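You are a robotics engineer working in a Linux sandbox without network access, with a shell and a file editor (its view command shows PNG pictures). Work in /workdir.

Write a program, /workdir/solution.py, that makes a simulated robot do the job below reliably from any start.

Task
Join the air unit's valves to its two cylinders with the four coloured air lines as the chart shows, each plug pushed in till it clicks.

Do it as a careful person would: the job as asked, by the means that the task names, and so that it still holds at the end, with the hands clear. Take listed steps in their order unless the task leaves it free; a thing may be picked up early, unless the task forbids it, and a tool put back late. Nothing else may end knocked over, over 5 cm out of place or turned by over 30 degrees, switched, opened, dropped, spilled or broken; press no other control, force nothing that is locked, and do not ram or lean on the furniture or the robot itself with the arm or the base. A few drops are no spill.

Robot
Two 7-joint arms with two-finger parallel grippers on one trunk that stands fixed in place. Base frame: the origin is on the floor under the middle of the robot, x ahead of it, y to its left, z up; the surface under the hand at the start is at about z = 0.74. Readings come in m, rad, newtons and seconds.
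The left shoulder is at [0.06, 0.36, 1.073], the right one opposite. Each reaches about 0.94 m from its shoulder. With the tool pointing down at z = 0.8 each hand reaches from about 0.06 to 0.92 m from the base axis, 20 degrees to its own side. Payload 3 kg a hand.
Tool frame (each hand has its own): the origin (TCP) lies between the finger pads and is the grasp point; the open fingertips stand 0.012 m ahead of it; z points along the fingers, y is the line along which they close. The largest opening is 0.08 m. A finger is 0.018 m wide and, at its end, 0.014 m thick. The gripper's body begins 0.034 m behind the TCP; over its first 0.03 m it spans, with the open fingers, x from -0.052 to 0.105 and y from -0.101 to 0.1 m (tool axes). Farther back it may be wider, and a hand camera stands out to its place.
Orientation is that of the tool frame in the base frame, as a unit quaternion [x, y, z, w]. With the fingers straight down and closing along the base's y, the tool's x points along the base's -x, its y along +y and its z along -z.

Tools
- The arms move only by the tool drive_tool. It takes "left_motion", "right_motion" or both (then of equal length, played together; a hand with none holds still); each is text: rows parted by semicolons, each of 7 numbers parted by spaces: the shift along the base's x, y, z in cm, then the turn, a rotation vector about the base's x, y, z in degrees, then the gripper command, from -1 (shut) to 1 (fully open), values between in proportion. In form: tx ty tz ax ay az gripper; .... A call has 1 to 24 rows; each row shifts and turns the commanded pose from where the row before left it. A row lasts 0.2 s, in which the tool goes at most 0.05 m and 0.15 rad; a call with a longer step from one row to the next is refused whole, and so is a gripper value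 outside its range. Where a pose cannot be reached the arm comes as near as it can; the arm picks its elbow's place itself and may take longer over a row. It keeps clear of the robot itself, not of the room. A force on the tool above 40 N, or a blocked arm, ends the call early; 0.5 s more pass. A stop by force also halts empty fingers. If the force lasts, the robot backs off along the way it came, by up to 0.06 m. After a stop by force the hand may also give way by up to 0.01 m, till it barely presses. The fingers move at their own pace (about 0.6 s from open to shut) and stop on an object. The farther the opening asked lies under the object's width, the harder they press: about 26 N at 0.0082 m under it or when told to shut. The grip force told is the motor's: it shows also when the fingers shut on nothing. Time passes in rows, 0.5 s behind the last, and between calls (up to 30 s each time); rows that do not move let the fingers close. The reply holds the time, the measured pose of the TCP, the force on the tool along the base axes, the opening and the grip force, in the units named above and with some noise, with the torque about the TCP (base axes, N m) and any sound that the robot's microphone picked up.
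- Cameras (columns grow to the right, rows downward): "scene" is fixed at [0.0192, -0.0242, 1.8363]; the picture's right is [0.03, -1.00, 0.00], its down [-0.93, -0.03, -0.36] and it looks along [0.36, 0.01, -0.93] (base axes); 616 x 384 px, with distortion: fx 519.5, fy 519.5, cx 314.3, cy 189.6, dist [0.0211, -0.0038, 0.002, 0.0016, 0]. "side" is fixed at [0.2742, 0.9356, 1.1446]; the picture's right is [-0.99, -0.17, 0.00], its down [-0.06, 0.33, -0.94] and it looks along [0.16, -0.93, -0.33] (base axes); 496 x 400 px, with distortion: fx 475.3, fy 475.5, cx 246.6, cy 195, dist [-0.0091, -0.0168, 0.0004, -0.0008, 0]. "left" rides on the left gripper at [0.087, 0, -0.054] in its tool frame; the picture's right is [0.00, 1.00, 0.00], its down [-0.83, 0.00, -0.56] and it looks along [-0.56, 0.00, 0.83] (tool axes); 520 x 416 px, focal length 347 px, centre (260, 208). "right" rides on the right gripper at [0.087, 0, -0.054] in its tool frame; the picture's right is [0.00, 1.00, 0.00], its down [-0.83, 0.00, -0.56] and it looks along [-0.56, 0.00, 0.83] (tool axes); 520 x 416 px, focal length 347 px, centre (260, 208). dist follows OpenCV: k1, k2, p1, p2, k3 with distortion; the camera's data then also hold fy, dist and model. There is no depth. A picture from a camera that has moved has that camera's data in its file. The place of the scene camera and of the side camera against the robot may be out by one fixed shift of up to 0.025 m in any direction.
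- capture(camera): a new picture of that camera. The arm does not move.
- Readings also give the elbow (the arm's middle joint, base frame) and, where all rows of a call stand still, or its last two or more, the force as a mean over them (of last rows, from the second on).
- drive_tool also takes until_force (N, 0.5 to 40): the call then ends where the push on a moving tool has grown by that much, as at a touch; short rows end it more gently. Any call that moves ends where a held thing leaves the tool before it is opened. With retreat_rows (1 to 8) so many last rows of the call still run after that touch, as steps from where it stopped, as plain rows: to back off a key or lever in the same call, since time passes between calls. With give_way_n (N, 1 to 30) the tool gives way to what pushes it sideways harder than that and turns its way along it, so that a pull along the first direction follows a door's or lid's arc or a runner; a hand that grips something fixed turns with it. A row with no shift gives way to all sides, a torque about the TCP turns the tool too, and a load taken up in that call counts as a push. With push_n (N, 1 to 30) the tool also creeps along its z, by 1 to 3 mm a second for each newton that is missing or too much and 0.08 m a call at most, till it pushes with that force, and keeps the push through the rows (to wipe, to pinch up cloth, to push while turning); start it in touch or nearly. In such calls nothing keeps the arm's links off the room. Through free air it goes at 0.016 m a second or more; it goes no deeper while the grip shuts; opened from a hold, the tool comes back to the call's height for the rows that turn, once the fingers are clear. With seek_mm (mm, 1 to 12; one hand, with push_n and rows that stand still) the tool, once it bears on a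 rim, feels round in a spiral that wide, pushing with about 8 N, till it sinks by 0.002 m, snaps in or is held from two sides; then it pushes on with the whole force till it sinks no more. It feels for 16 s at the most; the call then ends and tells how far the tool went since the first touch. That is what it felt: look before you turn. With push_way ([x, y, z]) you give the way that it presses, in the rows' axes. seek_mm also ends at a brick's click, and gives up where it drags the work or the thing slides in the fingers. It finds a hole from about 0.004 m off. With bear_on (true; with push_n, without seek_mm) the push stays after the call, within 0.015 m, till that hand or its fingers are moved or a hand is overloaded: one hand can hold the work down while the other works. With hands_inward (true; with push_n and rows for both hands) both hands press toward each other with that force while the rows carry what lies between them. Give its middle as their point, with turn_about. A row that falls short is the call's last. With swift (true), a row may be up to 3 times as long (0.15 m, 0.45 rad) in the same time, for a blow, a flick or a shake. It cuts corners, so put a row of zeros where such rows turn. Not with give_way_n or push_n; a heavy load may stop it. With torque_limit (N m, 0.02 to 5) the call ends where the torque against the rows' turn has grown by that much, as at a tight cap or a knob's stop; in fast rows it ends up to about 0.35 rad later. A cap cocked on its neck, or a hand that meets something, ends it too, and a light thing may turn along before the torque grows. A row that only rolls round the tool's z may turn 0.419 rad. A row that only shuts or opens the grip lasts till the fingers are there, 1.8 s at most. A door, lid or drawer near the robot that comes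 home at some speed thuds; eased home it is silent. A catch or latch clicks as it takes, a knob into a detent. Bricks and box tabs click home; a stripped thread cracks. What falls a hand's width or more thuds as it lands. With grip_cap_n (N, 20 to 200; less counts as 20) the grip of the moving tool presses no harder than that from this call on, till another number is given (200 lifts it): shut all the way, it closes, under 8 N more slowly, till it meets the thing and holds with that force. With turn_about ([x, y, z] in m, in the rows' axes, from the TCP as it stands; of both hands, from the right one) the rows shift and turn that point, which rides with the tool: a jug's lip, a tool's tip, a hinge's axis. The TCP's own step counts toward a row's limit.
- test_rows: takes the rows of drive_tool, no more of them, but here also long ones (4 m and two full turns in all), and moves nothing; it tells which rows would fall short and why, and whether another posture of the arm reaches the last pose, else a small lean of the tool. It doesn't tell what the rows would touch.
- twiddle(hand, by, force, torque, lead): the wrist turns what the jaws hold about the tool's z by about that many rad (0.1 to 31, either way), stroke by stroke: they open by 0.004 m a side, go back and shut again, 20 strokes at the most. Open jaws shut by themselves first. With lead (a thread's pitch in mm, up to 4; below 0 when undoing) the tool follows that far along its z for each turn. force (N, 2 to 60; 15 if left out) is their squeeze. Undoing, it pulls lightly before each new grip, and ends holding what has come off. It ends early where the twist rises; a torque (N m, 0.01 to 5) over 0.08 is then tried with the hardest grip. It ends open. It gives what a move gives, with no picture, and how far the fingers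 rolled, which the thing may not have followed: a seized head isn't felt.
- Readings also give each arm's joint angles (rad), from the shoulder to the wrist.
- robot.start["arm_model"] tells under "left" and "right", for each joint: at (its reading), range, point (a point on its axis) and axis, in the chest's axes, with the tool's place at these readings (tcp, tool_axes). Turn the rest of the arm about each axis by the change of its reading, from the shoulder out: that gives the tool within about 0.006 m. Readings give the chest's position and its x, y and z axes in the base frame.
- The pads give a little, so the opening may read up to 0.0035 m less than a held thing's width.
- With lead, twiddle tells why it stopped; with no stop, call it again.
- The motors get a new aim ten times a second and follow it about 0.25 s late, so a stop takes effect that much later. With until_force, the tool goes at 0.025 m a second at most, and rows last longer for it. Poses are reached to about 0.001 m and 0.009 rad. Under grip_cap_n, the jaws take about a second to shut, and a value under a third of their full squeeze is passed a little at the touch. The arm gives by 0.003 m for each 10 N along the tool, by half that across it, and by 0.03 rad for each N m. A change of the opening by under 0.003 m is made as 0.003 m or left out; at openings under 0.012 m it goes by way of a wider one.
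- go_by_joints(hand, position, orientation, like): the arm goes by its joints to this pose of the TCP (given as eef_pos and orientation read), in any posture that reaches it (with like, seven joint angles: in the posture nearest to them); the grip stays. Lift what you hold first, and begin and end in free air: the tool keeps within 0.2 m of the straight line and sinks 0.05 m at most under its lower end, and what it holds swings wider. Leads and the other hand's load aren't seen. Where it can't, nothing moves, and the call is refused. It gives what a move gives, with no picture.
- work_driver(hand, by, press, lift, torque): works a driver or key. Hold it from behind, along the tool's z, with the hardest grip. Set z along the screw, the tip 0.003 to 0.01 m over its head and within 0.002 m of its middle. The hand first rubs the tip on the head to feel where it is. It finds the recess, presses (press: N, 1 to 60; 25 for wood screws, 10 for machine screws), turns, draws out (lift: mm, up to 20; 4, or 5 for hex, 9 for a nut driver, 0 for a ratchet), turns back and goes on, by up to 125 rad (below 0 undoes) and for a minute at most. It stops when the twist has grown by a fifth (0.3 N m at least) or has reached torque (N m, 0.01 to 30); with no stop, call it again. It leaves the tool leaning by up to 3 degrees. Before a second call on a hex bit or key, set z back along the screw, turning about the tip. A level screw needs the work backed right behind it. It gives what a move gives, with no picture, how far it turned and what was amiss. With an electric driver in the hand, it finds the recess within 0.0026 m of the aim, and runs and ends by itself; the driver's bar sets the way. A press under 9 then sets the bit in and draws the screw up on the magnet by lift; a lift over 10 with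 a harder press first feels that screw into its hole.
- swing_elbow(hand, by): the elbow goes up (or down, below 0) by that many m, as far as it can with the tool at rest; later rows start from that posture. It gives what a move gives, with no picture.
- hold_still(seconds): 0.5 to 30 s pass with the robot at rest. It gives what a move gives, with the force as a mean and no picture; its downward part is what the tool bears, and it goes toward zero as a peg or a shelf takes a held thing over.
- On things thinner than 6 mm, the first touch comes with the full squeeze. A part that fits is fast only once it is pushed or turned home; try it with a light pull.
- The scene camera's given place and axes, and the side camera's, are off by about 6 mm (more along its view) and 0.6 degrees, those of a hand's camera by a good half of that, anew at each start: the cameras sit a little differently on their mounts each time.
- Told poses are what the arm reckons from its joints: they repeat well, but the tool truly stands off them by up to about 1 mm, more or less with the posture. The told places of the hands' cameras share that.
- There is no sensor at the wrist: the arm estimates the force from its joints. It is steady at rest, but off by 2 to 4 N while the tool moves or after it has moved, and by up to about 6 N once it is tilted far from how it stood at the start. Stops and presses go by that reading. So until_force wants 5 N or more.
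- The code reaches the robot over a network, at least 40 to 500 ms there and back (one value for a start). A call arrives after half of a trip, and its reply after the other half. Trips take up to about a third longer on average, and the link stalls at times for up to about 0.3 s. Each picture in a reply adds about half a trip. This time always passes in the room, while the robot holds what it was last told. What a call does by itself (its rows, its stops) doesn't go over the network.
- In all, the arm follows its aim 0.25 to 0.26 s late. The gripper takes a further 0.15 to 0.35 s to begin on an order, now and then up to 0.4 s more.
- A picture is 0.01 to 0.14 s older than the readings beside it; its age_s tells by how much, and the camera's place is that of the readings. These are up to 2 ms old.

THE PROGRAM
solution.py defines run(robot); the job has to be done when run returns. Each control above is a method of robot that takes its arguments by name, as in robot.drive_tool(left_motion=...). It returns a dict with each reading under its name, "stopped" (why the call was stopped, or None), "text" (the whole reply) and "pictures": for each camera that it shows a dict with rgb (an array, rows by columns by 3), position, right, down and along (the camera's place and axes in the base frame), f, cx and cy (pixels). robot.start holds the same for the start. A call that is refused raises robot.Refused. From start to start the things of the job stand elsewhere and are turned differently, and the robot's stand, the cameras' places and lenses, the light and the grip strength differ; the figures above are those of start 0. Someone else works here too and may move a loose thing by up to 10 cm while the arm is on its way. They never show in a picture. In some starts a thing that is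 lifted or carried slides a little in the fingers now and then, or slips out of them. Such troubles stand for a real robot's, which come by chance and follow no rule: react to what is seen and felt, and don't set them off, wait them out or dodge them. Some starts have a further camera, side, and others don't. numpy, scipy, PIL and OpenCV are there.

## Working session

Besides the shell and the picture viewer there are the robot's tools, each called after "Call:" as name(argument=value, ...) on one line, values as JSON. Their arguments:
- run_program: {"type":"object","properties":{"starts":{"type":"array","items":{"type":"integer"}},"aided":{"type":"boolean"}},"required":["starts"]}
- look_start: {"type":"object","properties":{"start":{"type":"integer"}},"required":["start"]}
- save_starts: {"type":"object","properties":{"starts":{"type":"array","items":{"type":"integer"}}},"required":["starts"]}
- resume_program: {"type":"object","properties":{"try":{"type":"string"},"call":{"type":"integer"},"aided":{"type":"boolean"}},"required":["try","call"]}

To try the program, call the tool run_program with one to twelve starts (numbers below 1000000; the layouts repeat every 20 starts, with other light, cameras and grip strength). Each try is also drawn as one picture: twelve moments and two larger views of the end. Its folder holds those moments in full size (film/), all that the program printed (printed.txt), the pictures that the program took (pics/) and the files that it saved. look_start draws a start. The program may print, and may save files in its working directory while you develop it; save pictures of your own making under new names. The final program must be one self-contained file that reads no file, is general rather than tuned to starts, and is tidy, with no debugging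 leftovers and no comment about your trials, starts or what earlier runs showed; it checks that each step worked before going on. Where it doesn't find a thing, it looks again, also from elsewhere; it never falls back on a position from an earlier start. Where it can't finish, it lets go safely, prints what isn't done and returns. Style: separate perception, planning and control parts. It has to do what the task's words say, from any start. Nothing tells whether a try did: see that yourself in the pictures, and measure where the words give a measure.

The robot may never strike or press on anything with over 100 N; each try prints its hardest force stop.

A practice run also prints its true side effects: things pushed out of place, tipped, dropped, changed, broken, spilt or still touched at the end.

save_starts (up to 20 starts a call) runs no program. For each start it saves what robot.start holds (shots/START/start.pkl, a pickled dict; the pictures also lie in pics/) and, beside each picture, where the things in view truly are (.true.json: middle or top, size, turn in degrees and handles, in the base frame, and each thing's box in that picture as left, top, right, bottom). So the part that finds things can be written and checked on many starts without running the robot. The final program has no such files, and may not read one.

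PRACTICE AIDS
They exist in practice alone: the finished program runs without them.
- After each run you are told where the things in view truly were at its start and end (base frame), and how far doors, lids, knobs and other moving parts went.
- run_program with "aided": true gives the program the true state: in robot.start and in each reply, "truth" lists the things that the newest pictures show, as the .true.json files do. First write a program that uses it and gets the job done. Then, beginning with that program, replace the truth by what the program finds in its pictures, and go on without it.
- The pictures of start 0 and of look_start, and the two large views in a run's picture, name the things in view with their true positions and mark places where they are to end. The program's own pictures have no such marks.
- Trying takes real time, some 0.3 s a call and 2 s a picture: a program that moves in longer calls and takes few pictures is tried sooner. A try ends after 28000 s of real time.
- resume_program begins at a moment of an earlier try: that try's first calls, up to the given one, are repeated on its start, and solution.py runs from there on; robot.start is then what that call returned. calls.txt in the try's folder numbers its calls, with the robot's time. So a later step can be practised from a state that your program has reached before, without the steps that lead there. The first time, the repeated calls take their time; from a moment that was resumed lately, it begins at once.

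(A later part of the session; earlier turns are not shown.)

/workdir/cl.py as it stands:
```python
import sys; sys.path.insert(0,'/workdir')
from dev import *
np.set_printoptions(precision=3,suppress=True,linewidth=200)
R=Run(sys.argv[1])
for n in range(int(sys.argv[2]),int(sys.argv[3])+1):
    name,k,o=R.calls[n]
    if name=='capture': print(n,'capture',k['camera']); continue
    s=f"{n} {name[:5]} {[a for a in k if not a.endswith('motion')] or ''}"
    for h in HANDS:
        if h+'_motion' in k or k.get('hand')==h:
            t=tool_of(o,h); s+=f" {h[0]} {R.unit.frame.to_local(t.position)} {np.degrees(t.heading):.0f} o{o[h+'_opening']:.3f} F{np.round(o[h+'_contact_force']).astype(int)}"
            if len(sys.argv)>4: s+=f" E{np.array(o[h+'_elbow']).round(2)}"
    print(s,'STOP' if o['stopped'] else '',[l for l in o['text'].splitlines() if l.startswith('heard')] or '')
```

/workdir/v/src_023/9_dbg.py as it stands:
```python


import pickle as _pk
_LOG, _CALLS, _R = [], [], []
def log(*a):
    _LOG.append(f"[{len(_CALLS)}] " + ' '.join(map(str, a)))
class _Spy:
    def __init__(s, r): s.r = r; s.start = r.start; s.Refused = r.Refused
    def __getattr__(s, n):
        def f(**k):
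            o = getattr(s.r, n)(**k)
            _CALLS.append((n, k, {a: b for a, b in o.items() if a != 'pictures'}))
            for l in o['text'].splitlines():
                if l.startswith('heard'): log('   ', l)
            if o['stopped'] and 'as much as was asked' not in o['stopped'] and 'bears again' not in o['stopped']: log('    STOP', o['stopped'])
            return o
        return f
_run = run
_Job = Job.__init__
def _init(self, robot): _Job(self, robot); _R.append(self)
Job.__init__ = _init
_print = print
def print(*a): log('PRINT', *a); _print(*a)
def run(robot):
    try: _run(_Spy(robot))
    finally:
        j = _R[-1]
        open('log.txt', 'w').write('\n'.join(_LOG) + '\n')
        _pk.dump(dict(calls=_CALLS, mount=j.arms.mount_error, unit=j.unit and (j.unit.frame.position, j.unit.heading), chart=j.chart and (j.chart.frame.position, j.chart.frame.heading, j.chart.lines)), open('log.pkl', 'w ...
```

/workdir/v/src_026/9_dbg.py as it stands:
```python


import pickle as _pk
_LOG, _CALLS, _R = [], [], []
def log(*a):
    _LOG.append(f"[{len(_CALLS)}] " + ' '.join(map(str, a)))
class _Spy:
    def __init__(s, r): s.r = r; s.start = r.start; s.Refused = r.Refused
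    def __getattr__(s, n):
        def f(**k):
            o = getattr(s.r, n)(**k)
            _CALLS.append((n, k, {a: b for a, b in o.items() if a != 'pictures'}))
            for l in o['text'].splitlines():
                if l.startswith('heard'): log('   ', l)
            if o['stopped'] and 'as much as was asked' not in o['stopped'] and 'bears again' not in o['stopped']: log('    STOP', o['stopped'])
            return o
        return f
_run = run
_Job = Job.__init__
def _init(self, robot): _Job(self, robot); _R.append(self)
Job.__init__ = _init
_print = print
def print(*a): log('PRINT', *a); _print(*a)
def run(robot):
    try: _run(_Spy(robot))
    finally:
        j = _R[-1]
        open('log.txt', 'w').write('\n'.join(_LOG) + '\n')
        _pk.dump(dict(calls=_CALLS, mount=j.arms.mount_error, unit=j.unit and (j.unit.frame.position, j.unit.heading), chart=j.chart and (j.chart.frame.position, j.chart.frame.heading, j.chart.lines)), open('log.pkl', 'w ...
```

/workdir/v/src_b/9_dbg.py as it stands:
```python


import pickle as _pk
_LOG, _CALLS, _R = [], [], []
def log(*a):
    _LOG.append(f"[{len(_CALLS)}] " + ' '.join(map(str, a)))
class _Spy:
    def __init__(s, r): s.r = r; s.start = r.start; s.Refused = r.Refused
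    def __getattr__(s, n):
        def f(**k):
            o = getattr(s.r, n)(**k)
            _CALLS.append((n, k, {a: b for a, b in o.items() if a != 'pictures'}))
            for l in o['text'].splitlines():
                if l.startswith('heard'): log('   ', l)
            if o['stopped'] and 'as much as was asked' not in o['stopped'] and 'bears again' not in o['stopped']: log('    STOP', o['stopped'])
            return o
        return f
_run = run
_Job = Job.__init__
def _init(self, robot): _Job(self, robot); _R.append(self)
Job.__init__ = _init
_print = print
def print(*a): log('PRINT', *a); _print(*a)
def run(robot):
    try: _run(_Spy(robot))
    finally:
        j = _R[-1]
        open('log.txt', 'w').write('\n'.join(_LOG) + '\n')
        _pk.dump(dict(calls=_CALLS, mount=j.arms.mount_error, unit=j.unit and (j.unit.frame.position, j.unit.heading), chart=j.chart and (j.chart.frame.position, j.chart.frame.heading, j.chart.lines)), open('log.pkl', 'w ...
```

Call:
run_program(starts=[416,417,418,419,421,423,425,429,430,431,432,434], aided=true)

```text
start 416: the program ran to its end; ended at 726 s after 306 calls; force stops 0; side effects: none; picture: runs/044_start416/film.png
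truly, at the start (base frame, m): blue air line middle [0.559, -0.272, 0.743]; blue tube plug middle [0.634, -0.209, 0.747], turned -63.0 degrees; blue tube plug middle [0.654, -0.248, 0.747], turned -63.0 degrees; red air line middle [0.514, 0.524, 0.743]; red tube plug middle [0.612, 0.523, 0.747], turned -103.0 degrees; red tube plug middle [0.602, 0.48, 0.747], turned -103.0 degrees; yellow air line middle [0.357, 0.418, 0.743]; yellow tube plug middle [0.455, 0.406, 0.747], turned -110.0 degrees; yellow tube plug middle [0.439, 0.364, 0.747], turned -110.0 degrees; green air line middle [0.353, -0.345, 0.743]; green tube plug middle [0.448, -0.321, 0.747], turned -89.0 degrees; green tube plug middle [0.449, -0.365, 0.747], turned -89.0 degrees; air line chart middle [0.773, 0.134, 0.875], turned -82.0 degrees
truly, at the end (base frame, m): blue air line middle [0.391, 0.179, 0.761]; blue tube plug middle [0.482, 0.218, 0.782], turned -90.0 degrees; blue tube plug middle [0.482, 0.147, 0.782], turned -90.0 degrees; red air line middle [0.398, 0.197, 0.766]; red tube plug middle [0.482, 0.286, 0.782], turned -90.0 degrees; red tube plug middle [0.482, 0.109, 0.782], turned -90.0 degrees; yellow air line middle [0.398, -0.018, 0.764]; yellow tube plug middle [0.481, 0.071, 0.782], turned -90.0 degrees; yellow tube plug middle [0.481, -0.106, 0.782], turned -90.0 degrees; green air line middle [0.391, -0.004, 0.76]; green tube plug middle [0.481, 0.033, 0.782], turned -90.0 degrees; green tube plug middle [0.481, -0.038, 0.782], turned -90.0 degrees
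Setback: the left hand ended 0.074 m short (forced drop)
Setback: the left hand ended 0.001 m short (forced drop)
Setback: the blue plug has slid between the fingers
All four lines are joined as the chart shows.

start 417: the program ran to its end; ended at 1448 s after 551 calls; force stops 0; side effects: none; picture: runs/044_start417/film.png
truly, at the start (base frame, m): blue air line middle [0.602, -0.332, 0.743]; blue tube plug middle [0.702, -0.334, 0.747], turned -129.0 degrees; blue tube plug middle [0.675, -0.368, 0.747], turned -129.0 degrees; red air line middle [0.389, 0.321, 0.743]; red tube plug middle [0.462, 0.387, 0.747], turned -61.0 degrees; red tube plug middle [0.483, 0.348, 0.747], turned -61.0 degrees; yellow air line middle [0.521, 0.298, 0.743]; yellow tube plug middle [0.619, 0.306, 0.747], turned -98.0 degrees; yellow tube plug middle [0.613, 0.263, 0.747], turned -98.0 degrees; green air line middle [0.419, -0.506, 0.743]; green tube plug middle [0.504, -0.458, 0.747], turned -74.0 degrees; green tube plug middle [0.516, -0.5, 0.747], turned -74.0 degrees; air line chart middle [0.753, -0.015, 0.875], turned -92.0 degrees
truly, at the end (base frame, m): blue air line middle [0.45, 0.004, 0.762]; blue tube plug middle [0.531, 0.068, 0.782], turned -90.0 degrees; blue tube plug middle [0.531, -0.003, 0.782], turned -90.0 degrees; red air line middle [0.469, 0.036, 0.772]; red tube plug middle [0.531, 0.136, 0.782], turned -90.0 degrees; red tube plug middle [0.531, -0.041, 0.782], turned -90.0 degrees; yellow air line middle [0.448, -0.166, 0.765]; yellow tube plug middle [0.531, -0.079, 0.782], turned -90.0 degrees; yellow tube plug middle [0.531, -0.256, 0.782], turned -90.0 degrees; green air line middle [0.44, -0.152, 0.761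]; green tube plug middle [0.531, -0.117, 0.782], turned -90.0 degrees; green tube plug middle [0.531, -0.188, 0.782], turned -90.0 degrees
Setback: the right hand ended 0.014 m short (forced drop)
Setback: the blue plug has slid between the fingers
Setback: the left hand ended 0.024 m short (stopped in row 7 (left hand): the held thing left the tool; the commanded pose is now the measured one)
Setback: the left hand ended 0.131 m short (forced drop)
Setback: the red plug has slid between the fingers
Setback: the yellow plug has slid between the fingers
Setback: the right hand ended 0.122 m short (forced drop)
All four lines are joined as the chart shows.

start 418: the program ran to its end; ended at 792 s after 333 calls; force stops 0; side effects: none; picture: runs/044_start418/film.png
truly, at the start (base frame, m): blue air line middle [0.493, -0.343, 0.743]; blue tube plug middle [0.592, -0.333, 0.747], turned -103.0 degrees; blue tube plug middle [0.583, -0.375, 0.747], turned -103.0 degrees; red air line middle [0.536, 0.229, 0.745]; red tube plug middle [0.612, 0.227, 0.747], turned -77.0 degrees; red tube plug middle [0.622, 0.184, 0.747], turned -77.0 degrees; yellow air line middle [0.459, 0.326, 0.743]; yellow tube plug middle [0.554, 0.302, 0.747], turned -117.0 degrees; yellow tube plug middle [0.534, 0.263, 0.747], turned -117.0 degrees; green air line middle [0.431, -0.409, 0.743]; green tube plug middle [0.528, -0.419, 0.747], turned -109.0 degrees; green tube plug middle [0.514, -0.461, 0.747], turned -109.0 degrees; air line chart middle [0.745, -0.098, 0.875], turned -82.0 degrees; levelling foot middle [0.858, -0.47, 0.775], turned -87.0 degrees
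truly, at the end (base frame, m): blue air line middle [0.341, 0.026, 0.761]; blue tube plug middle [0.431, 0.068, 0.782], turned -90.0 degrees; blue tube plug middle [0.431, -0.003, 0.782], turned -90.0 degrees; red air line middle [0.352, 0.061, 0.765]; red tube plug middle [0.431, 0.136, 0.782], turned -90.0 degrees; red tube plug middle [0.431, -0.041, 0.782], turned -90.0 degrees; yellow air line middle [0.347, -0.166, 0.766]; yellow tube plug middle [0.431, -0.079, 0.782], turned -90.0 degrees; yellow tube plug middle [0.431, -0.256, 0.782], turned -89.0 degrees; green air line middle [0.34, -0.151, 0.761]; green tube plug middle [0.431, -0.117, 0.782], turned -90.0 degrees; green tube plug middle [0.431, -0.188, 0.782], turned -90.0 degrees
Setback: the left hand ended 0.011 m short (forced drop)
Setback: the red plug did not click into 1B
Setback: the left hand ended 0.586 m short (forced drop)
Setback: the left hand ended 0.169 m short (forced drop)
All four lines are joined as the chart shows.

start 419: the program ran to its end; ended at 634 s after 284 calls; force stops 0; side effects: none; picture: runs/044_start419/film.png
truly, at the start (base frame, m): blue air line middle [0.45, -0.386, 0.743]; blue tube plug middle [0.548, -0.398, 0.747], turned -113.0 degrees; blue tube plug middle [0.53, -0.438, 0.747], turned -113.0 degrees; red air line middle [0.509, 0.393, 0.743]; red tube plug middle [0.598, 0.351, 0.747], turned -128.0 degrees; red tube plug middle [0.571, 0.316, 0.747], turned -128.0 degrees; yellow air line middle [0.573, 0.173, 0.743]; yellow tube plug middle [0.67, 0.187, 0.747], turned -95.0 degrees; yellow tube plug middle [0.667, 0.143, 0.747], turned -95.0 degrees; green air line middle [0.357, -0.551, 0.743]; green tube plug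 middle [0.442, -0.502, 0.747], turned -73.0 degrees; green tube plug middle [0.455, -0.545, 0.747], turned -73.0 degrees; air line chart middle [0.694, -0.229, 0.875], turned -92.0 degrees; tied tube coil middle [0.9, 0.31, 0.751], turned -160.0 degrees
truly, at the end (base frame, m): blue air line middle [0.391, -0.024, 0.761]; blue tube plug middle [0.481, 0.018, 0.782], turned -90.0 degrees; blue tube plug middle [0.481, -0.053, 0.782], turned -90.0 degrees; red air line middle [0.397, -0.003, 0.766]; red tube plug middle [0.481, 0.086, 0.782], turned -90.0 degrees; red tube plug middle [0.481, -0.091, 0.782], turned -90.0 degrees; yellow air line middle [0.397, -0.218, 0.766]; yellow tube plug middle [0.481, -0.129, 0.782], turned -90.0 degrees; yellow tube plug middle [0.481, -0.306, 0.782], turned -90.0 degrees; green air line middle [0.39, -0.202, 0.761]; green tube plug middle [0.481, -0.167, 0.782], turned -90.0 degrees; green tube plug middle [0.481, -0.238, 0.782], turned -90.0 degrees
Setback: the right hand ended 0.090 m short (forced drop)
Setback: the left hand ended 0.014 m short (forced drop)
Setback: the right hand ended 0.158 m short (forced drop)
All four lines are joined as the chart shows.

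start 421: the program ran to its end; ended at 735 s after 333 calls; force stops 0; side effects: none; picture: runs/044_start421/film.png
truly, at the start (base frame, m): blue air line middle [0.526, -0.3, 0.743]; blue tube plug middle [0.624, -0.322, 0.747], turned -125.0 degrees; blue tube plug middle [0.599, -0.358, 0.747], turned -125.0 degrees; red air line middle [0.564, 0.349, 0.743]; red tube plug middle [0.658, 0.375, 0.747], turned -88.0 degrees; red tube plug middle [0.66, 0.331, 0.747], turned -88.0 degrees; yellow air line middle [0.38, 0.332, 0.743]; yellow tube plug middle [0.477, 0.34, 0.747], turned -98.0 degrees; yellow tube plug middle [0.471, 0.296, 0.747], turned -98.0 degrees; green air line middle [0.322, -0.455, 0.743]; green tube plug middle [0.403, -0.401, 0.747], turned -69.0 degrees; green tube plug middle [0.419, -0.442, 0.747], turned -69.0 degrees; air line chart middle [0.768, 0.031, 0.875], turned -102.0 degrees; tied tube coil middle [0.9, 0.41, 0.751], turned -160.0 degrees
truly, at the end (base frame, m): blue air line middle [0.392, 0.069, 0.761]; blue tube plug middle [0.481, 0.118, 0.782], turned -90.0 degrees; blue tube plug middle [0.481, 0.047, 0.782], turned -90.0 degrees; red air line middle [0.397, 0.097, 0.766]; red tube plug middle [0.481, 0.186, 0.782], turned -90.0 degrees; red tube plug middle [0.481, 0.009, 0.782], turned -90.0 degrees; yellow air line middle [0.398, -0.118, 0.766]; yellow tube plug middle [0.481, -0.206, 0.782], turned 90.0 degrees; yellow tube plug middle [0.481, -0.029, 0.782], turned 90.0 degrees; green air line middle [0.391, -0.103, 0.759]; green tube plug middle [0.481, -0.067, 0.781], turned -90.0 degrees; green tube plug middle [0.481, -0.138, 0.782], turned -90.0 degrees
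Setback: the left hand ended 0.195 m short (forced drop)
Setback: the left hand ended 0.085 m short (forced drop)
Setback: the right hand ended 0.037 m short (forced drop)
Setback: the yellow plug has slid between the fingers
All four lines are joined as the chart shows.

start 423: the program ran to its end; ended at 594 s after 280 calls; force stops 0; side effects: none; picture: runs/044_start423/film.png
truly, at the start (base frame, m): blue air line middle [0.601, -0.263, 0.743]; blue tube plug middle [0.692, -0.228, 0.747], turned -82.0 degrees; blue tube plug middle [0.699, -0.271, 0.747], turned -82.0 degrees; red air line middle [0.598, 0.38, 0.743]; red tube plug middle [0.677, 0.439, 0.747], turned -66.0 degrees; red tube plug middle [0.694, 0.399, 0.747], turned -66.0 degrees; yellow air line middle [0.377, 0.24, 0.743]; yellow tube plug middle [0.467, 0.277, 0.747], turned -81.0 degrees; yellow tube plug middle [0.474, 0.234, 0.747], turned -81.0 degrees; green air line middle [0.443, -0.371, 0.743]; green tube plug middle [0.533, -0.335, 0.747], turned -81.0 degrees; green tube plug middle [0.54, -0.378, 0.747], turned -81.0 degrees; air line chart middle [0.846, 0.068, 0.875], turned -106.0 degrees
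truly, at the end (base frame, m): blue air line middle [0.441, 0.132, 0.761]; blue tube plug middle [0.532, 0.168, 0.782], turned -90.0 degrees; blue tube plug middle [0.532, 0.097, 0.782], turned -90.0 degrees; red air line middle [0.448, 0.149, 0.765]; red tube plug middle [0.532, 0.236, 0.782], turned -90.0 degrees; red tube plug middle [0.532, 0.059, 0.782], turned -90.0 degrees; yellow air line middle [0.448, -0.068, 0.765]; yellow tube plug middle [0.532, 0.021, 0.782], turned -90.0 degrees; yellow tube plug middle [0.531, -0.156, 0.782], turned -90.0 degrees; green air line middle [0.44, -0.05, 0.761]; green tube plug middle [0.531, -0.017, 0.782], turned -90.0 degrees; green tube plug middle [0.531, -0.088, 0.782], turned -90.0 degrees
Setback: the right hand ended 0.000 m short (forced drop)
Setback: the left hand ended 0.037 m short (forced drop)
Setback: the left hand ended 0.012 m short (forced drop)
All four lines are joined as the chart shows.

start 425: the program ran to its end; ended at 799 s after 314 calls; force stops 1, the hardest at 40 N; side effects: none; picture: runs/044_start425/film.png
truly, at the start (base frame, m): blue air line middle [0.509, -0.15, 0.746]; blue tube plug middle [0.605, -0.125, 0.747], turned -93.0 degrees; blue tube plug middle [0.603, -0.169, 0.747], turned -93.0 degrees; red air line middle [0.415, 0.501, 0.743]; red tube plug middle [0.496, 0.555, 0.747], turned -69.0 degrees; red tube plug middle [0.512, 0.514, 0.747], turned -69.0 degrees; yellow air line middle [0.312, 0.431, 0.743]; yellow tube plug middle [0.409, 0.442, 0.747], turned -96.0 degrees; yellow tube plug middle [0.404, 0.398, 0.747], turned -96.0 degrees; green air line middle [0.501, -0.325, 0.743]; green tube plug middle [0.579, -0.266, 0.747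], turned -66.0 degrees; green tube plug middle [0.597, -0.307, 0.747], turned -66.0 degrees; air line chart middle [0.742, 0.121, 0.875], turned -93.0 degrees; levelling foot middle [0.858, -0.321, 0.775], turned -87.0 degrees
truly, at the end (base frame, m): blue air line middle [0.341, 0.176, 0.762]; blue tube plug middle [0.432, 0.218, 0.782], turned -90.0 degrees; blue tube plug middle [0.432, 0.147, 0.782], turned -90.0 degrees; red air line middle [0.347, 0.197, 0.766]; red tube plug middle [0.432, 0.286, 0.782], turned -90.0 degrees; red tube plug middle [0.432, 0.109, 0.782], turned -90.0 degrees; yellow air line middle [0.348, -0.017, 0.765]; yellow tube plug middle [0.432, 0.071, 0.782], turned -90.0 degrees; yellow tube plug middle [0.431, -0.106, 0.782], turned -90.0 degrees; green air line middle [0.341, -0.006, 0.76]; green tube plug middle [0.431, 0.033, 0.782], turned -90.0 degrees; green tube plug middle [0.431, -0.038, 0.782], turned -90.0 degrees
Setback: the right hand ended 0.181 m short (forced drop)
Setback: the left hand ended 0.124 m short (forced drop)
Setback: the left hand ended 0.026 m short (stopped in row 21 (left hand): the force on the tool passed its limit at 40 N (the readings are from after the stop) (hand on the other arm); the commanded pose is now the measured one)
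Setback: the right hand ended 0.023 m short (forced drop)
All four lines are joined as the chart shows.

start 429: the program ran to its end; ended at 757 s after 326 calls; force stops 0; side effects: none; picture: runs/044_start429/film.png
truly, at the start (base frame, m): blue air line middle [0.507, -0.405, 0.743]; blue tube plug middle [0.593, -0.376, 0.747], turned -71.0 degrees; blue tube plug middle [0.607, -0.417, 0.747], turned -71.0 degrees; red air line middle [0.569, 0.288, 0.743]; red tube plug middle [0.655, 0.326, 0.747], turned -80.0 degrees; red tube plug middle [0.663, 0.283, 0.747], turned -80.0 degrees; yellow air line middle [0.406, 0.297, 0.743]; yellow tube plug middle [0.504, 0.289, 0.747], turned -108.0 degrees; yellow tube plug middle [0.49, 0.248, 0.747], turned -108.0 degrees; green air line middle [0.379, -0.485, 0.743]; green tube plug middle [0.465, -0.44, 0.747], turned -76.0 degrees; green tube plug middle [0.476, -0.482, 0.747], turned -76.0 degrees; air line chart middle [0.714, -0.095, 0.875], turned -96.0 degrees
truly, at the end (base frame, m): blue air line middle [0.395, 0.052, 0.761]; blue tube plug middle [0.482, 0.068, 0.782], turned -90.0 degrees; blue tube plug middle [0.481, -0.003, 0.782], turned -90.0 degrees; red air line middle [0.399, 0.047, 0.765]; red tube plug middle [0.482, 0.136, 0.782], turned -90.0 degrees; red tube plug middle [0.481, -0.041, 0.782], turned -90.0 degrees; yellow air line middle [0.397, -0.167, 0.765]; yellow tube plug middle [0.481, -0.079, 0.782], turned -90.0 degrees; yellow tube plug middle [0.481, -0.256, 0.782], turned -90.0 degrees; green air line middle [0.391, -0.15, 0.76]; green tube plug middle [0.481, -0.117, 0.782], turned -90.0 degrees; green tube plug middle [0.481, -0.188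, 0.782], turned -90.0 degrees
Setback: the right hand ended 0.188 m short (forced drop)
Setback: the right hand ended 0.170 m short (forced drop)
Setback: the left hand ended 0.005 m short (forced drop)
All four lines are joined as the chart shows.

start 430: the program ran to its end; ended at 675 s after 282 calls; force stops 0; side effects: none; picture: runs/044_start430/film.png
truly, at the start (base frame, m): blue air line middle [0.472, -0.33, 0.743]; blue tube plug middle [0.568, -0.312, 0.747], turned -93.0 degrees; blue tube plug middle [0.566, -0.356, 0.747], turned -93.0 degrees; red air line middle [0.661, 0.411, 0.743]; red tube plug middle [0.752, 0.375, 0.747], turned -125.0 degrees; red tube plug middle [0.727, 0.339, 0.747], turned -125.0 degrees; yellow air line middle [0.555, 0.361, 0.743]; yellow tube plug middle [0.653, 0.353, 0.747], turned -108.0 degrees; yellow tube plug middle [0.64, 0.311, 0.747], turned -108.0 degrees; green air line middle [0.403, -0.407, 0.743]; green tube plug middle [0.496, -0.378, 0.747], turned -86.0 degrees; green tube plug middle [0.499, -0.422, 0.747], turned -86.0 degrees; air line chart middle [0.803, -0.107, 0.875], turned -91.0 degrees
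truly, at the end (base frame, m): blue air line middle [0.491, 0.083, 0.76]; blue tube plug middle [0.581, 0.118, 0.782], turned -91.0 degrees; blue tube plug middle [0.581, 0.047, 0.782], turned -90.0 degrees; red air line middle [0.497, 0.096, 0.766]; red tube plug middle [0.582, 0.186, 0.782], turned -90.0 degrees; red tube plug middle [0.581, 0.009, 0.782], turned -90.0 degrees; yellow air line middle [0.497, -0.117, 0.765]; yellow tube plug middle [0.581, -0.029, 0.782], turned -89.0 degrees; yellow tube plug middle [0.581, -0.206, 0.782], turned -90.0 degrees; green air line middle [0.491, -0.102, 0.76]; green tube plug middle [0.581, -0.067, 0.782], turned -90.0 degrees; green tube plug middle [0.581, -0.138, 0.782], turned -90.0 degrees
Setback: the right hand ended 0.286 m short (forced drop)
Setback: the right hand ended 0.015 m short (forced drop)
Setback: the right hand ended 0.010 m short (forced drop)
All four lines are joined as the chart shows.

start 431: the program ran to its end; ended at 2114 s after 980 calls; force stops 0; side effects: none; picture: runs/044_start431/film.png
truly, at the start (base frame, m): blue air line middle [0.588, -0.282, 0.743]; blue tube plug middle [0.665, -0.222, 0.747], turned -65.0 degrees; blue tube plug middle [0.683, -0.262, 0.747], turned -65.0 degrees; red air line middle [0.542, 0.417, 0.743]; red tube plug middle [0.624, 0.471, 0.747], turned -70.0 degrees; red tube plug middle [0.639, 0.429, 0.747], turned -69.0 degrees; yellow air line middle [0.463, 0.372, 0.744]; yellow tube plug middle [0.561, 0.375, 0.747], turned -101.0 degrees; yellow tube plug middle [0.551, 0.329, 0.747], turned -103.0 degrees; green air line middle [0.55, -0.382, 0.743]; green tube plug middle [0.648, -0.38, 0.747], turned -102.0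 degrees; green tube plug middle [0.639, -0.423, 0.747], turned -102.0 degrees; air line chart middle [0.804, 0.013, 0.875], turned -87.0 degrees
truly, at the end (base frame, m): blue air line middle [0.441, 0.13, 0.761]; blue tube plug middle [0.532, 0.168, 0.782], turned -90.0 degrees; blue tube plug middle [0.532, 0.097, 0.782], turned -90.0 degrees; red air line middle [0.404, 0.167, 0.756]; red tube plug middle [0.531, 0.236, 0.782], turned -91.0 degrees; red tube plug middle [0.384, 0.042, 0.75], turned -169.0 degrees; yellow air line middle [0.449, -0.066, 0.761]; yellow tube plug middle [0.531, 0.021, 0.782], turned -90.0 degrees; yellow tube plug middle [0.531, -0.156, 0.782], turned -90.0 degrees; green air line middle [0.444, -0.051, 0.775]; green tube plug middle [0.531, -0.088, 0.782], turned 95.0 degrees; green tube plug middle [0.531, -0.017, 0.782], turned 90.0 degrees
Setback: the right hand ended 0.256 m short (forced drop)
Setback: the left hand ended 0.011 m short (forced drop)
Setback: the red plug has slid between the fingers
Setback: the red plug has slid between the fingers
Setback: the left hand ended 0.213 m short (forced drop)
Setback: the red plug has slid between the fingers
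Setback: the red plug has slid between the fingers
Setback: the red plug has slid between the fingers
Setback: the fingers are 0.0000 m apart, which is not a tube's width
Setback: the red plug has slid between the fingers
Setback: the red plug has slid between the fingers
Setback: the red plug has slid between the fingers
Setback: the red plug has slid between the fingers
Setback: the yellow plug has slid between the fingers
Setback: the red plug has slid between the fingers
Setback: the red plug has slid between the fingers
Not done: the red plug is not in 1B

start 432: the program ran to its end; ended at 800 s after 362 calls; force stops 0; side effects: none; picture: runs/044_start432/film.png
truly, at the start (base frame, m): blue air line middle [0.301, -0.396, 0.743]; blue tube plug middle [0.391, -0.36, 0.747], turned -81.0 degrees; blue tube plug middle [0.398, -0.403, 0.747], turned -81.0 degrees; red air line middle [0.397, 0.307, 0.743]; red tube plug middle [0.473, 0.369, 0.747], turned -64.0 degrees; red tube plug middle [0.492, 0.33, 0.747], turned -64.0 degrees; yellow air line middle [0.507, 0.186, 0.747]; yellow tube plug middle [0.589, 0.231, 0.747], turned -67.0 degrees; yellow tube plug middle [0.607, 0.19, 0.747], turned -67.0 degrees; green air line middle [0.501, -0.528, 0.743]; green tube plug middle [0.564, -0.454, 0.747], turned -54.0 degrees; green tube plug middle [0.59, -0.489, 0.747], turned -54.0 degrees; air line chart middle [0.728, -0.097, 0.875], turned -84.0 degrees; levelling foot middle [0.858, -0.471, 0.775], turned -87.0 degrees; levelling foot middle [0.861, -0.531, 0.775], turned -87.0 degrees; spare mount bin middle [0.89, -0.5, 0.775], turned -88.0 degrees
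truly, at the end (base frame, m): blue air line middle [0.341, 0.033, 0.76]; blue tube plug middle [0.432, 0.068, 0.782], turned -90.0 degrees; blue tube plug middle [0.431, -0.003, 0.782], turned -90.0 degrees; red air line middle [0.348, 0.048, 0.766]; red tube plug middle [0.432, 0.136, 0.782], turned -90.0 degrees; red tube plug middle [0.431, -0.041, 0.782], turned -90.0 degrees; yellow air line middle [0.537, 0.138, 0.78]; yellow tube plug middle [0.677, 0.08, 0.747], turned -136.0 degrees; yellow tube plug middle [0.472, 0.173, 0.756], turned 114.0 degrees; green air line middle [0.341, -0.157, 0.76]; green tube plug middle [0.431, -0.117, 0.782], turned -90.0 degrees; green tube plug middle [0.431, -0.188, 0.782], turned -90.0 degrees
Setback: the right hand ended 0.188 m short (stopped in row 7 (right hand): the held thing left the tool; the commanded pose is now the measured one)
Setback: the left hand ended 0.271 m short (forced drop)
Setback: the right hand ended 0.031 m short (forced drop)
Setback: the green plug has slid between the fingers
Setback: the left hand ended 0.102 m short (forced drop)
Setback: the left hand ended 0.514 m short (stopped in row 9 (left hand): the held thing left the tool; the commanded pose is now the measured one)
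Setback: from close by, the yellow tube is not where it can be pinched
Not done: the yellow plug is not in 2A; the yellow plug is not in LIFT IN

start 434: the program ran to its end; ended at 764 s after 306 calls; force stops 0; side effects: none; picture: runs/044_start434/film.png
truly, at the start (base frame, m): blue air line middle [0.529, -0.269, 0.743]; blue tube plug middle [0.607, -0.211, 0.747], turned -66.0 degrees; blue tube plug middle [0.625, -0.251, 0.747], turned -66.0 degrees; red air line middle [0.512, 0.4, 0.743]; red tube plug middle [0.594, 0.453, 0.747], turned -70.0 degrees; red tube plug middle [0.609, 0.412, 0.747], turned -70.0 degrees; yellow air line middle [0.289, 0.413, 0.743]; yellow tube plug middle [0.387, 0.412, 0.747], turned -103.0 degrees; yellow tube plug middle [0.377, 0.37, 0.747], turned -103.0 degrees; green air line middle [0.429, -0.221, 0.743]; green tube plug middle [0.519, -0.184, 0.747], turned -80.0 degrees; green tube plug middle [0.526, -0.227, 0.747], turned -80.0 degrees; air line chart middle [0.742, 0.121, 0.875], turned -75.0 degrees
truly, at the end (base frame, m): blue air line middle [0.34, 0.184, 0.761]; blue tube plug middle [0.431, 0.218, 0.782], turned -90.0 degrees; blue tube plug middle [0.431, 0.147, 0.782], turned -90.0 degrees; red air line middle [0.347, 0.199, 0.765]; red tube plug middle [0.431, 0.286, 0.782], turned -90.0 degrees; red tube plug middle [0.431, 0.109, 0.782], turned -90.0 degrees; yellow air line middle [0.349, -0.017, 0.761]; yellow tube plug middle [0.431, 0.071, 0.782], turned -90.0 degrees; yellow tube plug middle [0.431, -0.106, 0.782], turned -90.0 degrees; green air line middle [0.358, -0.002, 0.773]; green tube plug middle [0.431, -0.038, 0.782], turned 91.0 degrees;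 green tube plug middle [0.431, 0.033, 0.782], turned 90.0 degrees
Setback: the right hand ended 0.124 m short (forced drop)
Setback: the green plug did not click into 2B
Setback: the left hand ended 0.255 m short (forced drop)
All four lines are joined as the chart shows.
```

```bash
cd /workdir; F='s/np.int64//g; s/PRINT Setback: //; s/moved \[[^]]*\]//; s/array//'; n=$(grep -m1 "STOP" runs/044_start425/log.txt | sed 's/^\[\([0-9]*\)\].*/\1/'); python3 cl.py 044_start425 $((n-6)) $((n+1)) E | cut -c1-210; echo; grep -E "grasp|pinch|held|clinging" runs/044_start431/log.txt | grep -E -v "blue|green" | sed "$F; s/clear.*cover/cover/" | cut -c1-105 | sed -n 8,62p
```

```text
164 capture left
165 drive  l [-0.093 -0.34   0.04 ] -82 o0.026 F[-1  1  0] E[0.17 0.1  1.24]  
166 drive ['until_force'] l [-0.093 -0.341  0.019] -82 o0.026 F[ 0 -1  1] E[0.17 0.1  1.23]  
167 drive ['until_force'] l [-0.093 -0.34   0.016] -83 o0.026 F[0 0 1] E[0.17 0.1  1.23]  
168 drive  l [-0.093 -0.34   0.016] -83 o0.013 F[0 0 1] E[0.17 0.1  1.23]  
169 drive  l [-0.095 -0.34   0.29 ] -1 o0.013 F[ -4   3 -10] E[0.1  0.16 1.33]  
170 drive  l [-0.093 -0.333  0.32 ] 0 o0.013 F[0 1 0] E[0.1  0.16 1.32] STOP 
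171 drive ['until_force'] l [-0.111 -0.28   0.215] -0 o0.013 F[-1  0 -1] E[0.1  0.18 1.34]  

[238] held (([-2.5,  0. , -2.7]), -14.5)
[264] pinch yellow [-0.014  0.306  0.013] -20 [-0.044  0.356  0.016] -20 rest 0.052 opening 0.0025
[276] grasp red  skew 36 lean 6 open 0.042 cost 1.44 cover 0.0
[286] held (([-3.6, -0. , -4.4]), -15.5)
[306] grasp red  skew 0 lean 6 open 0.021 cost 0.32 cover 0.0
[330] grasp red  skew 0 lean 6 open 0.026 cost 1.11 cover 0.002
[340] held (([ 0.3,  0. , -1. ]), 8.5)
[368] grasp red  skew 0 lean 6 open 0.026 cost 0.0 cover 0.0
[378] held (([-2.1, -0. , -2.1]), -11.0)
[395] grasp red  skew 0 lean 6 open 0.021 cost 0.15 cover 0.0
[401] held (([-2.7, -0. , -3.1]), -16.5)
[421] grasp red  skew 0 lean 6 open 0.026 cost 0.0 cover 0.0
[427] held (([-3.2, -0. , -4.2]), -20.0)
[453] pinch red [-0.165  0.026  0.044] -98 [-0.191  0.043  0.016] -50 rest 0.048 opening 0.0
[469] grasp red  skew 0 lean 6 open 0.026 cost 0.0 cover 0.0
[475] held None
[495] grasp red  skew 0 lean 6 open 0.026 cost 0.0 cover 0.0
[501] held None
[528] pinch red [-0.197  0.033  0.029] 80 [-0.191  0.043  0.016] 130 rest 0.048 opening 0.0028
[541] grasp red  skew 0 lean 6 open 0.026 cost 0.0 cover 0.0
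[547] held (([-3.2, -0. , -4.4]), -20.0)
[574] pinch red [-0.184  0.017  0.03 ] 94 [-0.182  0.032  0.016] 130 rest 0.034 opening 0.0023
[587] grasp red  skew 0 lean 6 open 0.026 cost 0.0 cover 0.0
[593] held (([-3. ,  0. , -3.8]), -19.0)
[619] pinch red [-0.187  0.018  0.029] -84 [-0.182  0.032  0.016] -50 rest 0.034 opening 0.0023
[632] grasp yellow  skew -36 lean 6 open 0.037 cost 1.17 cover 0.0
[643] held (([-3.3, -0. , -5. ]), -4.5)
[661] grasp yellow  skew 0 lean 6 open 0.026 cost 0.0 cover 0.0
[671] held (([-1. , -0. , -0.5]), -6.0)
[689] grasp yellow  skew 0 lean 6 open 0.026 cost 0.0 cover 0.0
[695] held (([0.2, 0. , 0.5]), -0.5)
[720] pinch red [-0.181  0.047  0.023] -88 [-0.191  0.043  0.016] -50 rest 0.048 opening 0.0023
[740] pinch red [-0.184  0.033  0.027] 100 [-0.182  0.032  0.016] 130 rest 0.034 opening 0.0021
[753] grasp red  skew 0 lean 6 open 0.026 cost 0.0 cover 0.0
[759] held (([-3.2, -0. , -4.4]), -20.0)
[780] grasp red  skew 0 lean 6 open 0.026 cost 0.0 cover 0.0
[786] held (([-2.9, -0. , -3.3]), -18.0)
[812] pinch red [-0.19   0.065  0.018] -100 [-0.195  0.074  0.016] -63 rest 0.076 opening 0.0021
[832] pinch red [-0.183  0.052  0.034] 98 [-0.191  0.043  0.016] 130 rest 0.048 opening 0.0028
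[852] pinch red [-0.186  0.034  0.026] -80 [-0.182  0.032  0.016] -50 rest 0.034 opening 0.0023
[865] grasp red  skew 0 lean 6 open 0.026 cost 0.0 cover 0.0
[883] grasp red  skew 12 lean 6 open 0.03 cost 0.21 cover 0.0
[909] pinch red [-0.19   0.064  0.019] 82 [-0.194  0.079  0.016] 115 rest 0.08 opening 0.0023
[930] grasp red  skew -180 lean 6 open 0.026 cost 0.0 cover 0.0
[949] grasp red  skew -180 lean 6 open 0.026 cost 0.0 cover 0.0
[966] grasp red  skew 0 lean 6 open 0.026 cost 0.0 cover 0.0
```

```bash
cd /workdir; F='s/np.int64//g; s/PRINT Setback: //; s/moved \[[^]]*\]//; s/array//'; grep -v gap runs/044_start432/log.txt | tail -22 | sed "$F" | cut -c1-170
```

```text
[299] down False [-0.1 -0.6 -1.2]
[303]     heard: thud
[303]     STOP stopped in row 9 (left hand): the held thing left the tool; the commanded pose is now the measured one
[303] the left hand ended 0.514 m short (stopped in row 9 (left hand): the held thing left the tool; the commanded pose is now the measured one)
[316] ends {'yellow': [(0.027, 0.23, 32)]}
[319] ends {'yellow': [(0.027, 0.23, 32)]}
[322] ends {'yellow': [(0.026, 0.232, 28)]}
[325] ends {'yellow': [(0.026, 0.232, 28)]}
[325] moves [('yellow', 'left', 5, 15.3)]
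[329] spot yellow [0.124 0.221 0.002] [0.127 0.207 0.026]
[329] from close by, the yellow tube is not where it can be pinched
[338] ends {'yellow': [(0.026, 0.23, 28)]}
[341] ends {'yellow': [(0.026, 0.23, 28)]}
[344] ends {'yellow': [(0.026, 0.232, 31)]}
[347] ends {'yellow': [(0.026, 0.232, 31)]}
[347] moves []
[351] ends {'yellow': [(0.027, 0.23, 32)]}
[354] ends {'yellow': [(0.027, 0.23, 32)]}
[357] ends {'yellow': [(0.026, 0.232, 27)]}
[360] ends {'yellow': [(0.026, 0.232, 27)]}
[360] moves []
[362] PRINT Not done: the yellow plug is not in 2A; the yellow plug is not in LIFT IN
```

```bash
cd /workdir; ls; ls src v | head -80; wc -l src/*; cat build.sh; cat stress.py
```

```text
__pycache__
base.py
build.sh
cl.py
crop.py
dev.py
exp1.py
exp2.py
exp3.py
exp4.py
exp5.py
expA.py
expB.py
expH.py
expL.py
expR.py
expS.py
fing.py
geo.py
lay.py
m1.py
mkex2.py
mkexp.sh
mkres.py
mkstate.py
mont.py
padfit.py
pics
pm.py
rep.py
runs
shots
show.py
solution.py
src
st1.py
start0
stress.py
t1.py
t10.py
t11.py
t12.py
t13.py
t14.py
t15.py
t16.py
t17.py
t18.py
t19.py
t2.py
t20.py
t21.py
t22.py
t23.py
t24.py
t25.py
t26.py
t27.py
t28.py
t29.py
t3.py
t30.py
t31.py
t32.py
t33.py
t34.py
t35.py
t36.py
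t37.py
t38.py
t39.py
t4.py
t5.py
t6.py
t7.py
t8.py
t9.py
tr.py
v
src:
0_head.py
1_see.py
2_plan.py
3_act.py
4_job.py
9_dbg.py

v:
a.png
b.png
c.png
final_a.py
final_b.py
held.pkl
held2.pkl
held3.pkl
m.png
m1.png
pad.pkl
seated.pkl
solution_014.py
solution_dbg_011.py
src_011
src_014
src_019
src_023
src_026
src_b
tab.txt
truth.json
units.json
  157 src/0_head.py
  539 src/1_see.py
  401 src/2_plan.py
  126 src/3_act.py
  389 src/4_job.py
   29 src/9_dbg.py
 1641 total
#!/bin/bash
# build.sh dbg | final
cd /workdir
if [ "$1" = final ]; then cat src/[0-4]_*.py | grep -v -E '^\s*log\(' > solution.py; else cat src/[0-4]_*.py src/9_dbg.py > solution.py; fi
python3 -m py_compile solution.py && wc -l solution.py

_drive = Arms.drive
_rng = None
_drops = [0]
def _sdrive(self, steps, **o):
    global _rng
    if _rng is None: _rng = np.random.default_rng(int(abs(self.robot.start['left_eef_pos'][0] * 1e4 + self.robot.start['pictures']['left']['rgb'].sum())) % 100000)
    j = _R[-1]
    for hand in j.held:
        if hand in steps and not o and self.opening(hand) > 0.01 and len(steps[hand]) > 6 and _drops[0] < 3 and _rng.random() < 0.16:
            k = int(_rng.integers(3, len(steps[hand])))
            _drive(self, {h: s[:k] for h, s in steps.items()})
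            _drops[0] += 1
            log('PRINT FORCED DROP', j.held[hand], j.unit.frame.to_local(self.pose(hand).position).round(3))
            self.asked_opening[hand] = 0.022; _drive(self, {hand: [np.zeros(6)] * 4})
            self.asked_opening[hand] = 0.0; _drive(self, {hand: [np.zeros(6)] * 3})
            return 'forced drop'
    return _drive(self, steps, **o)
Arms.drive = _sdrive
```

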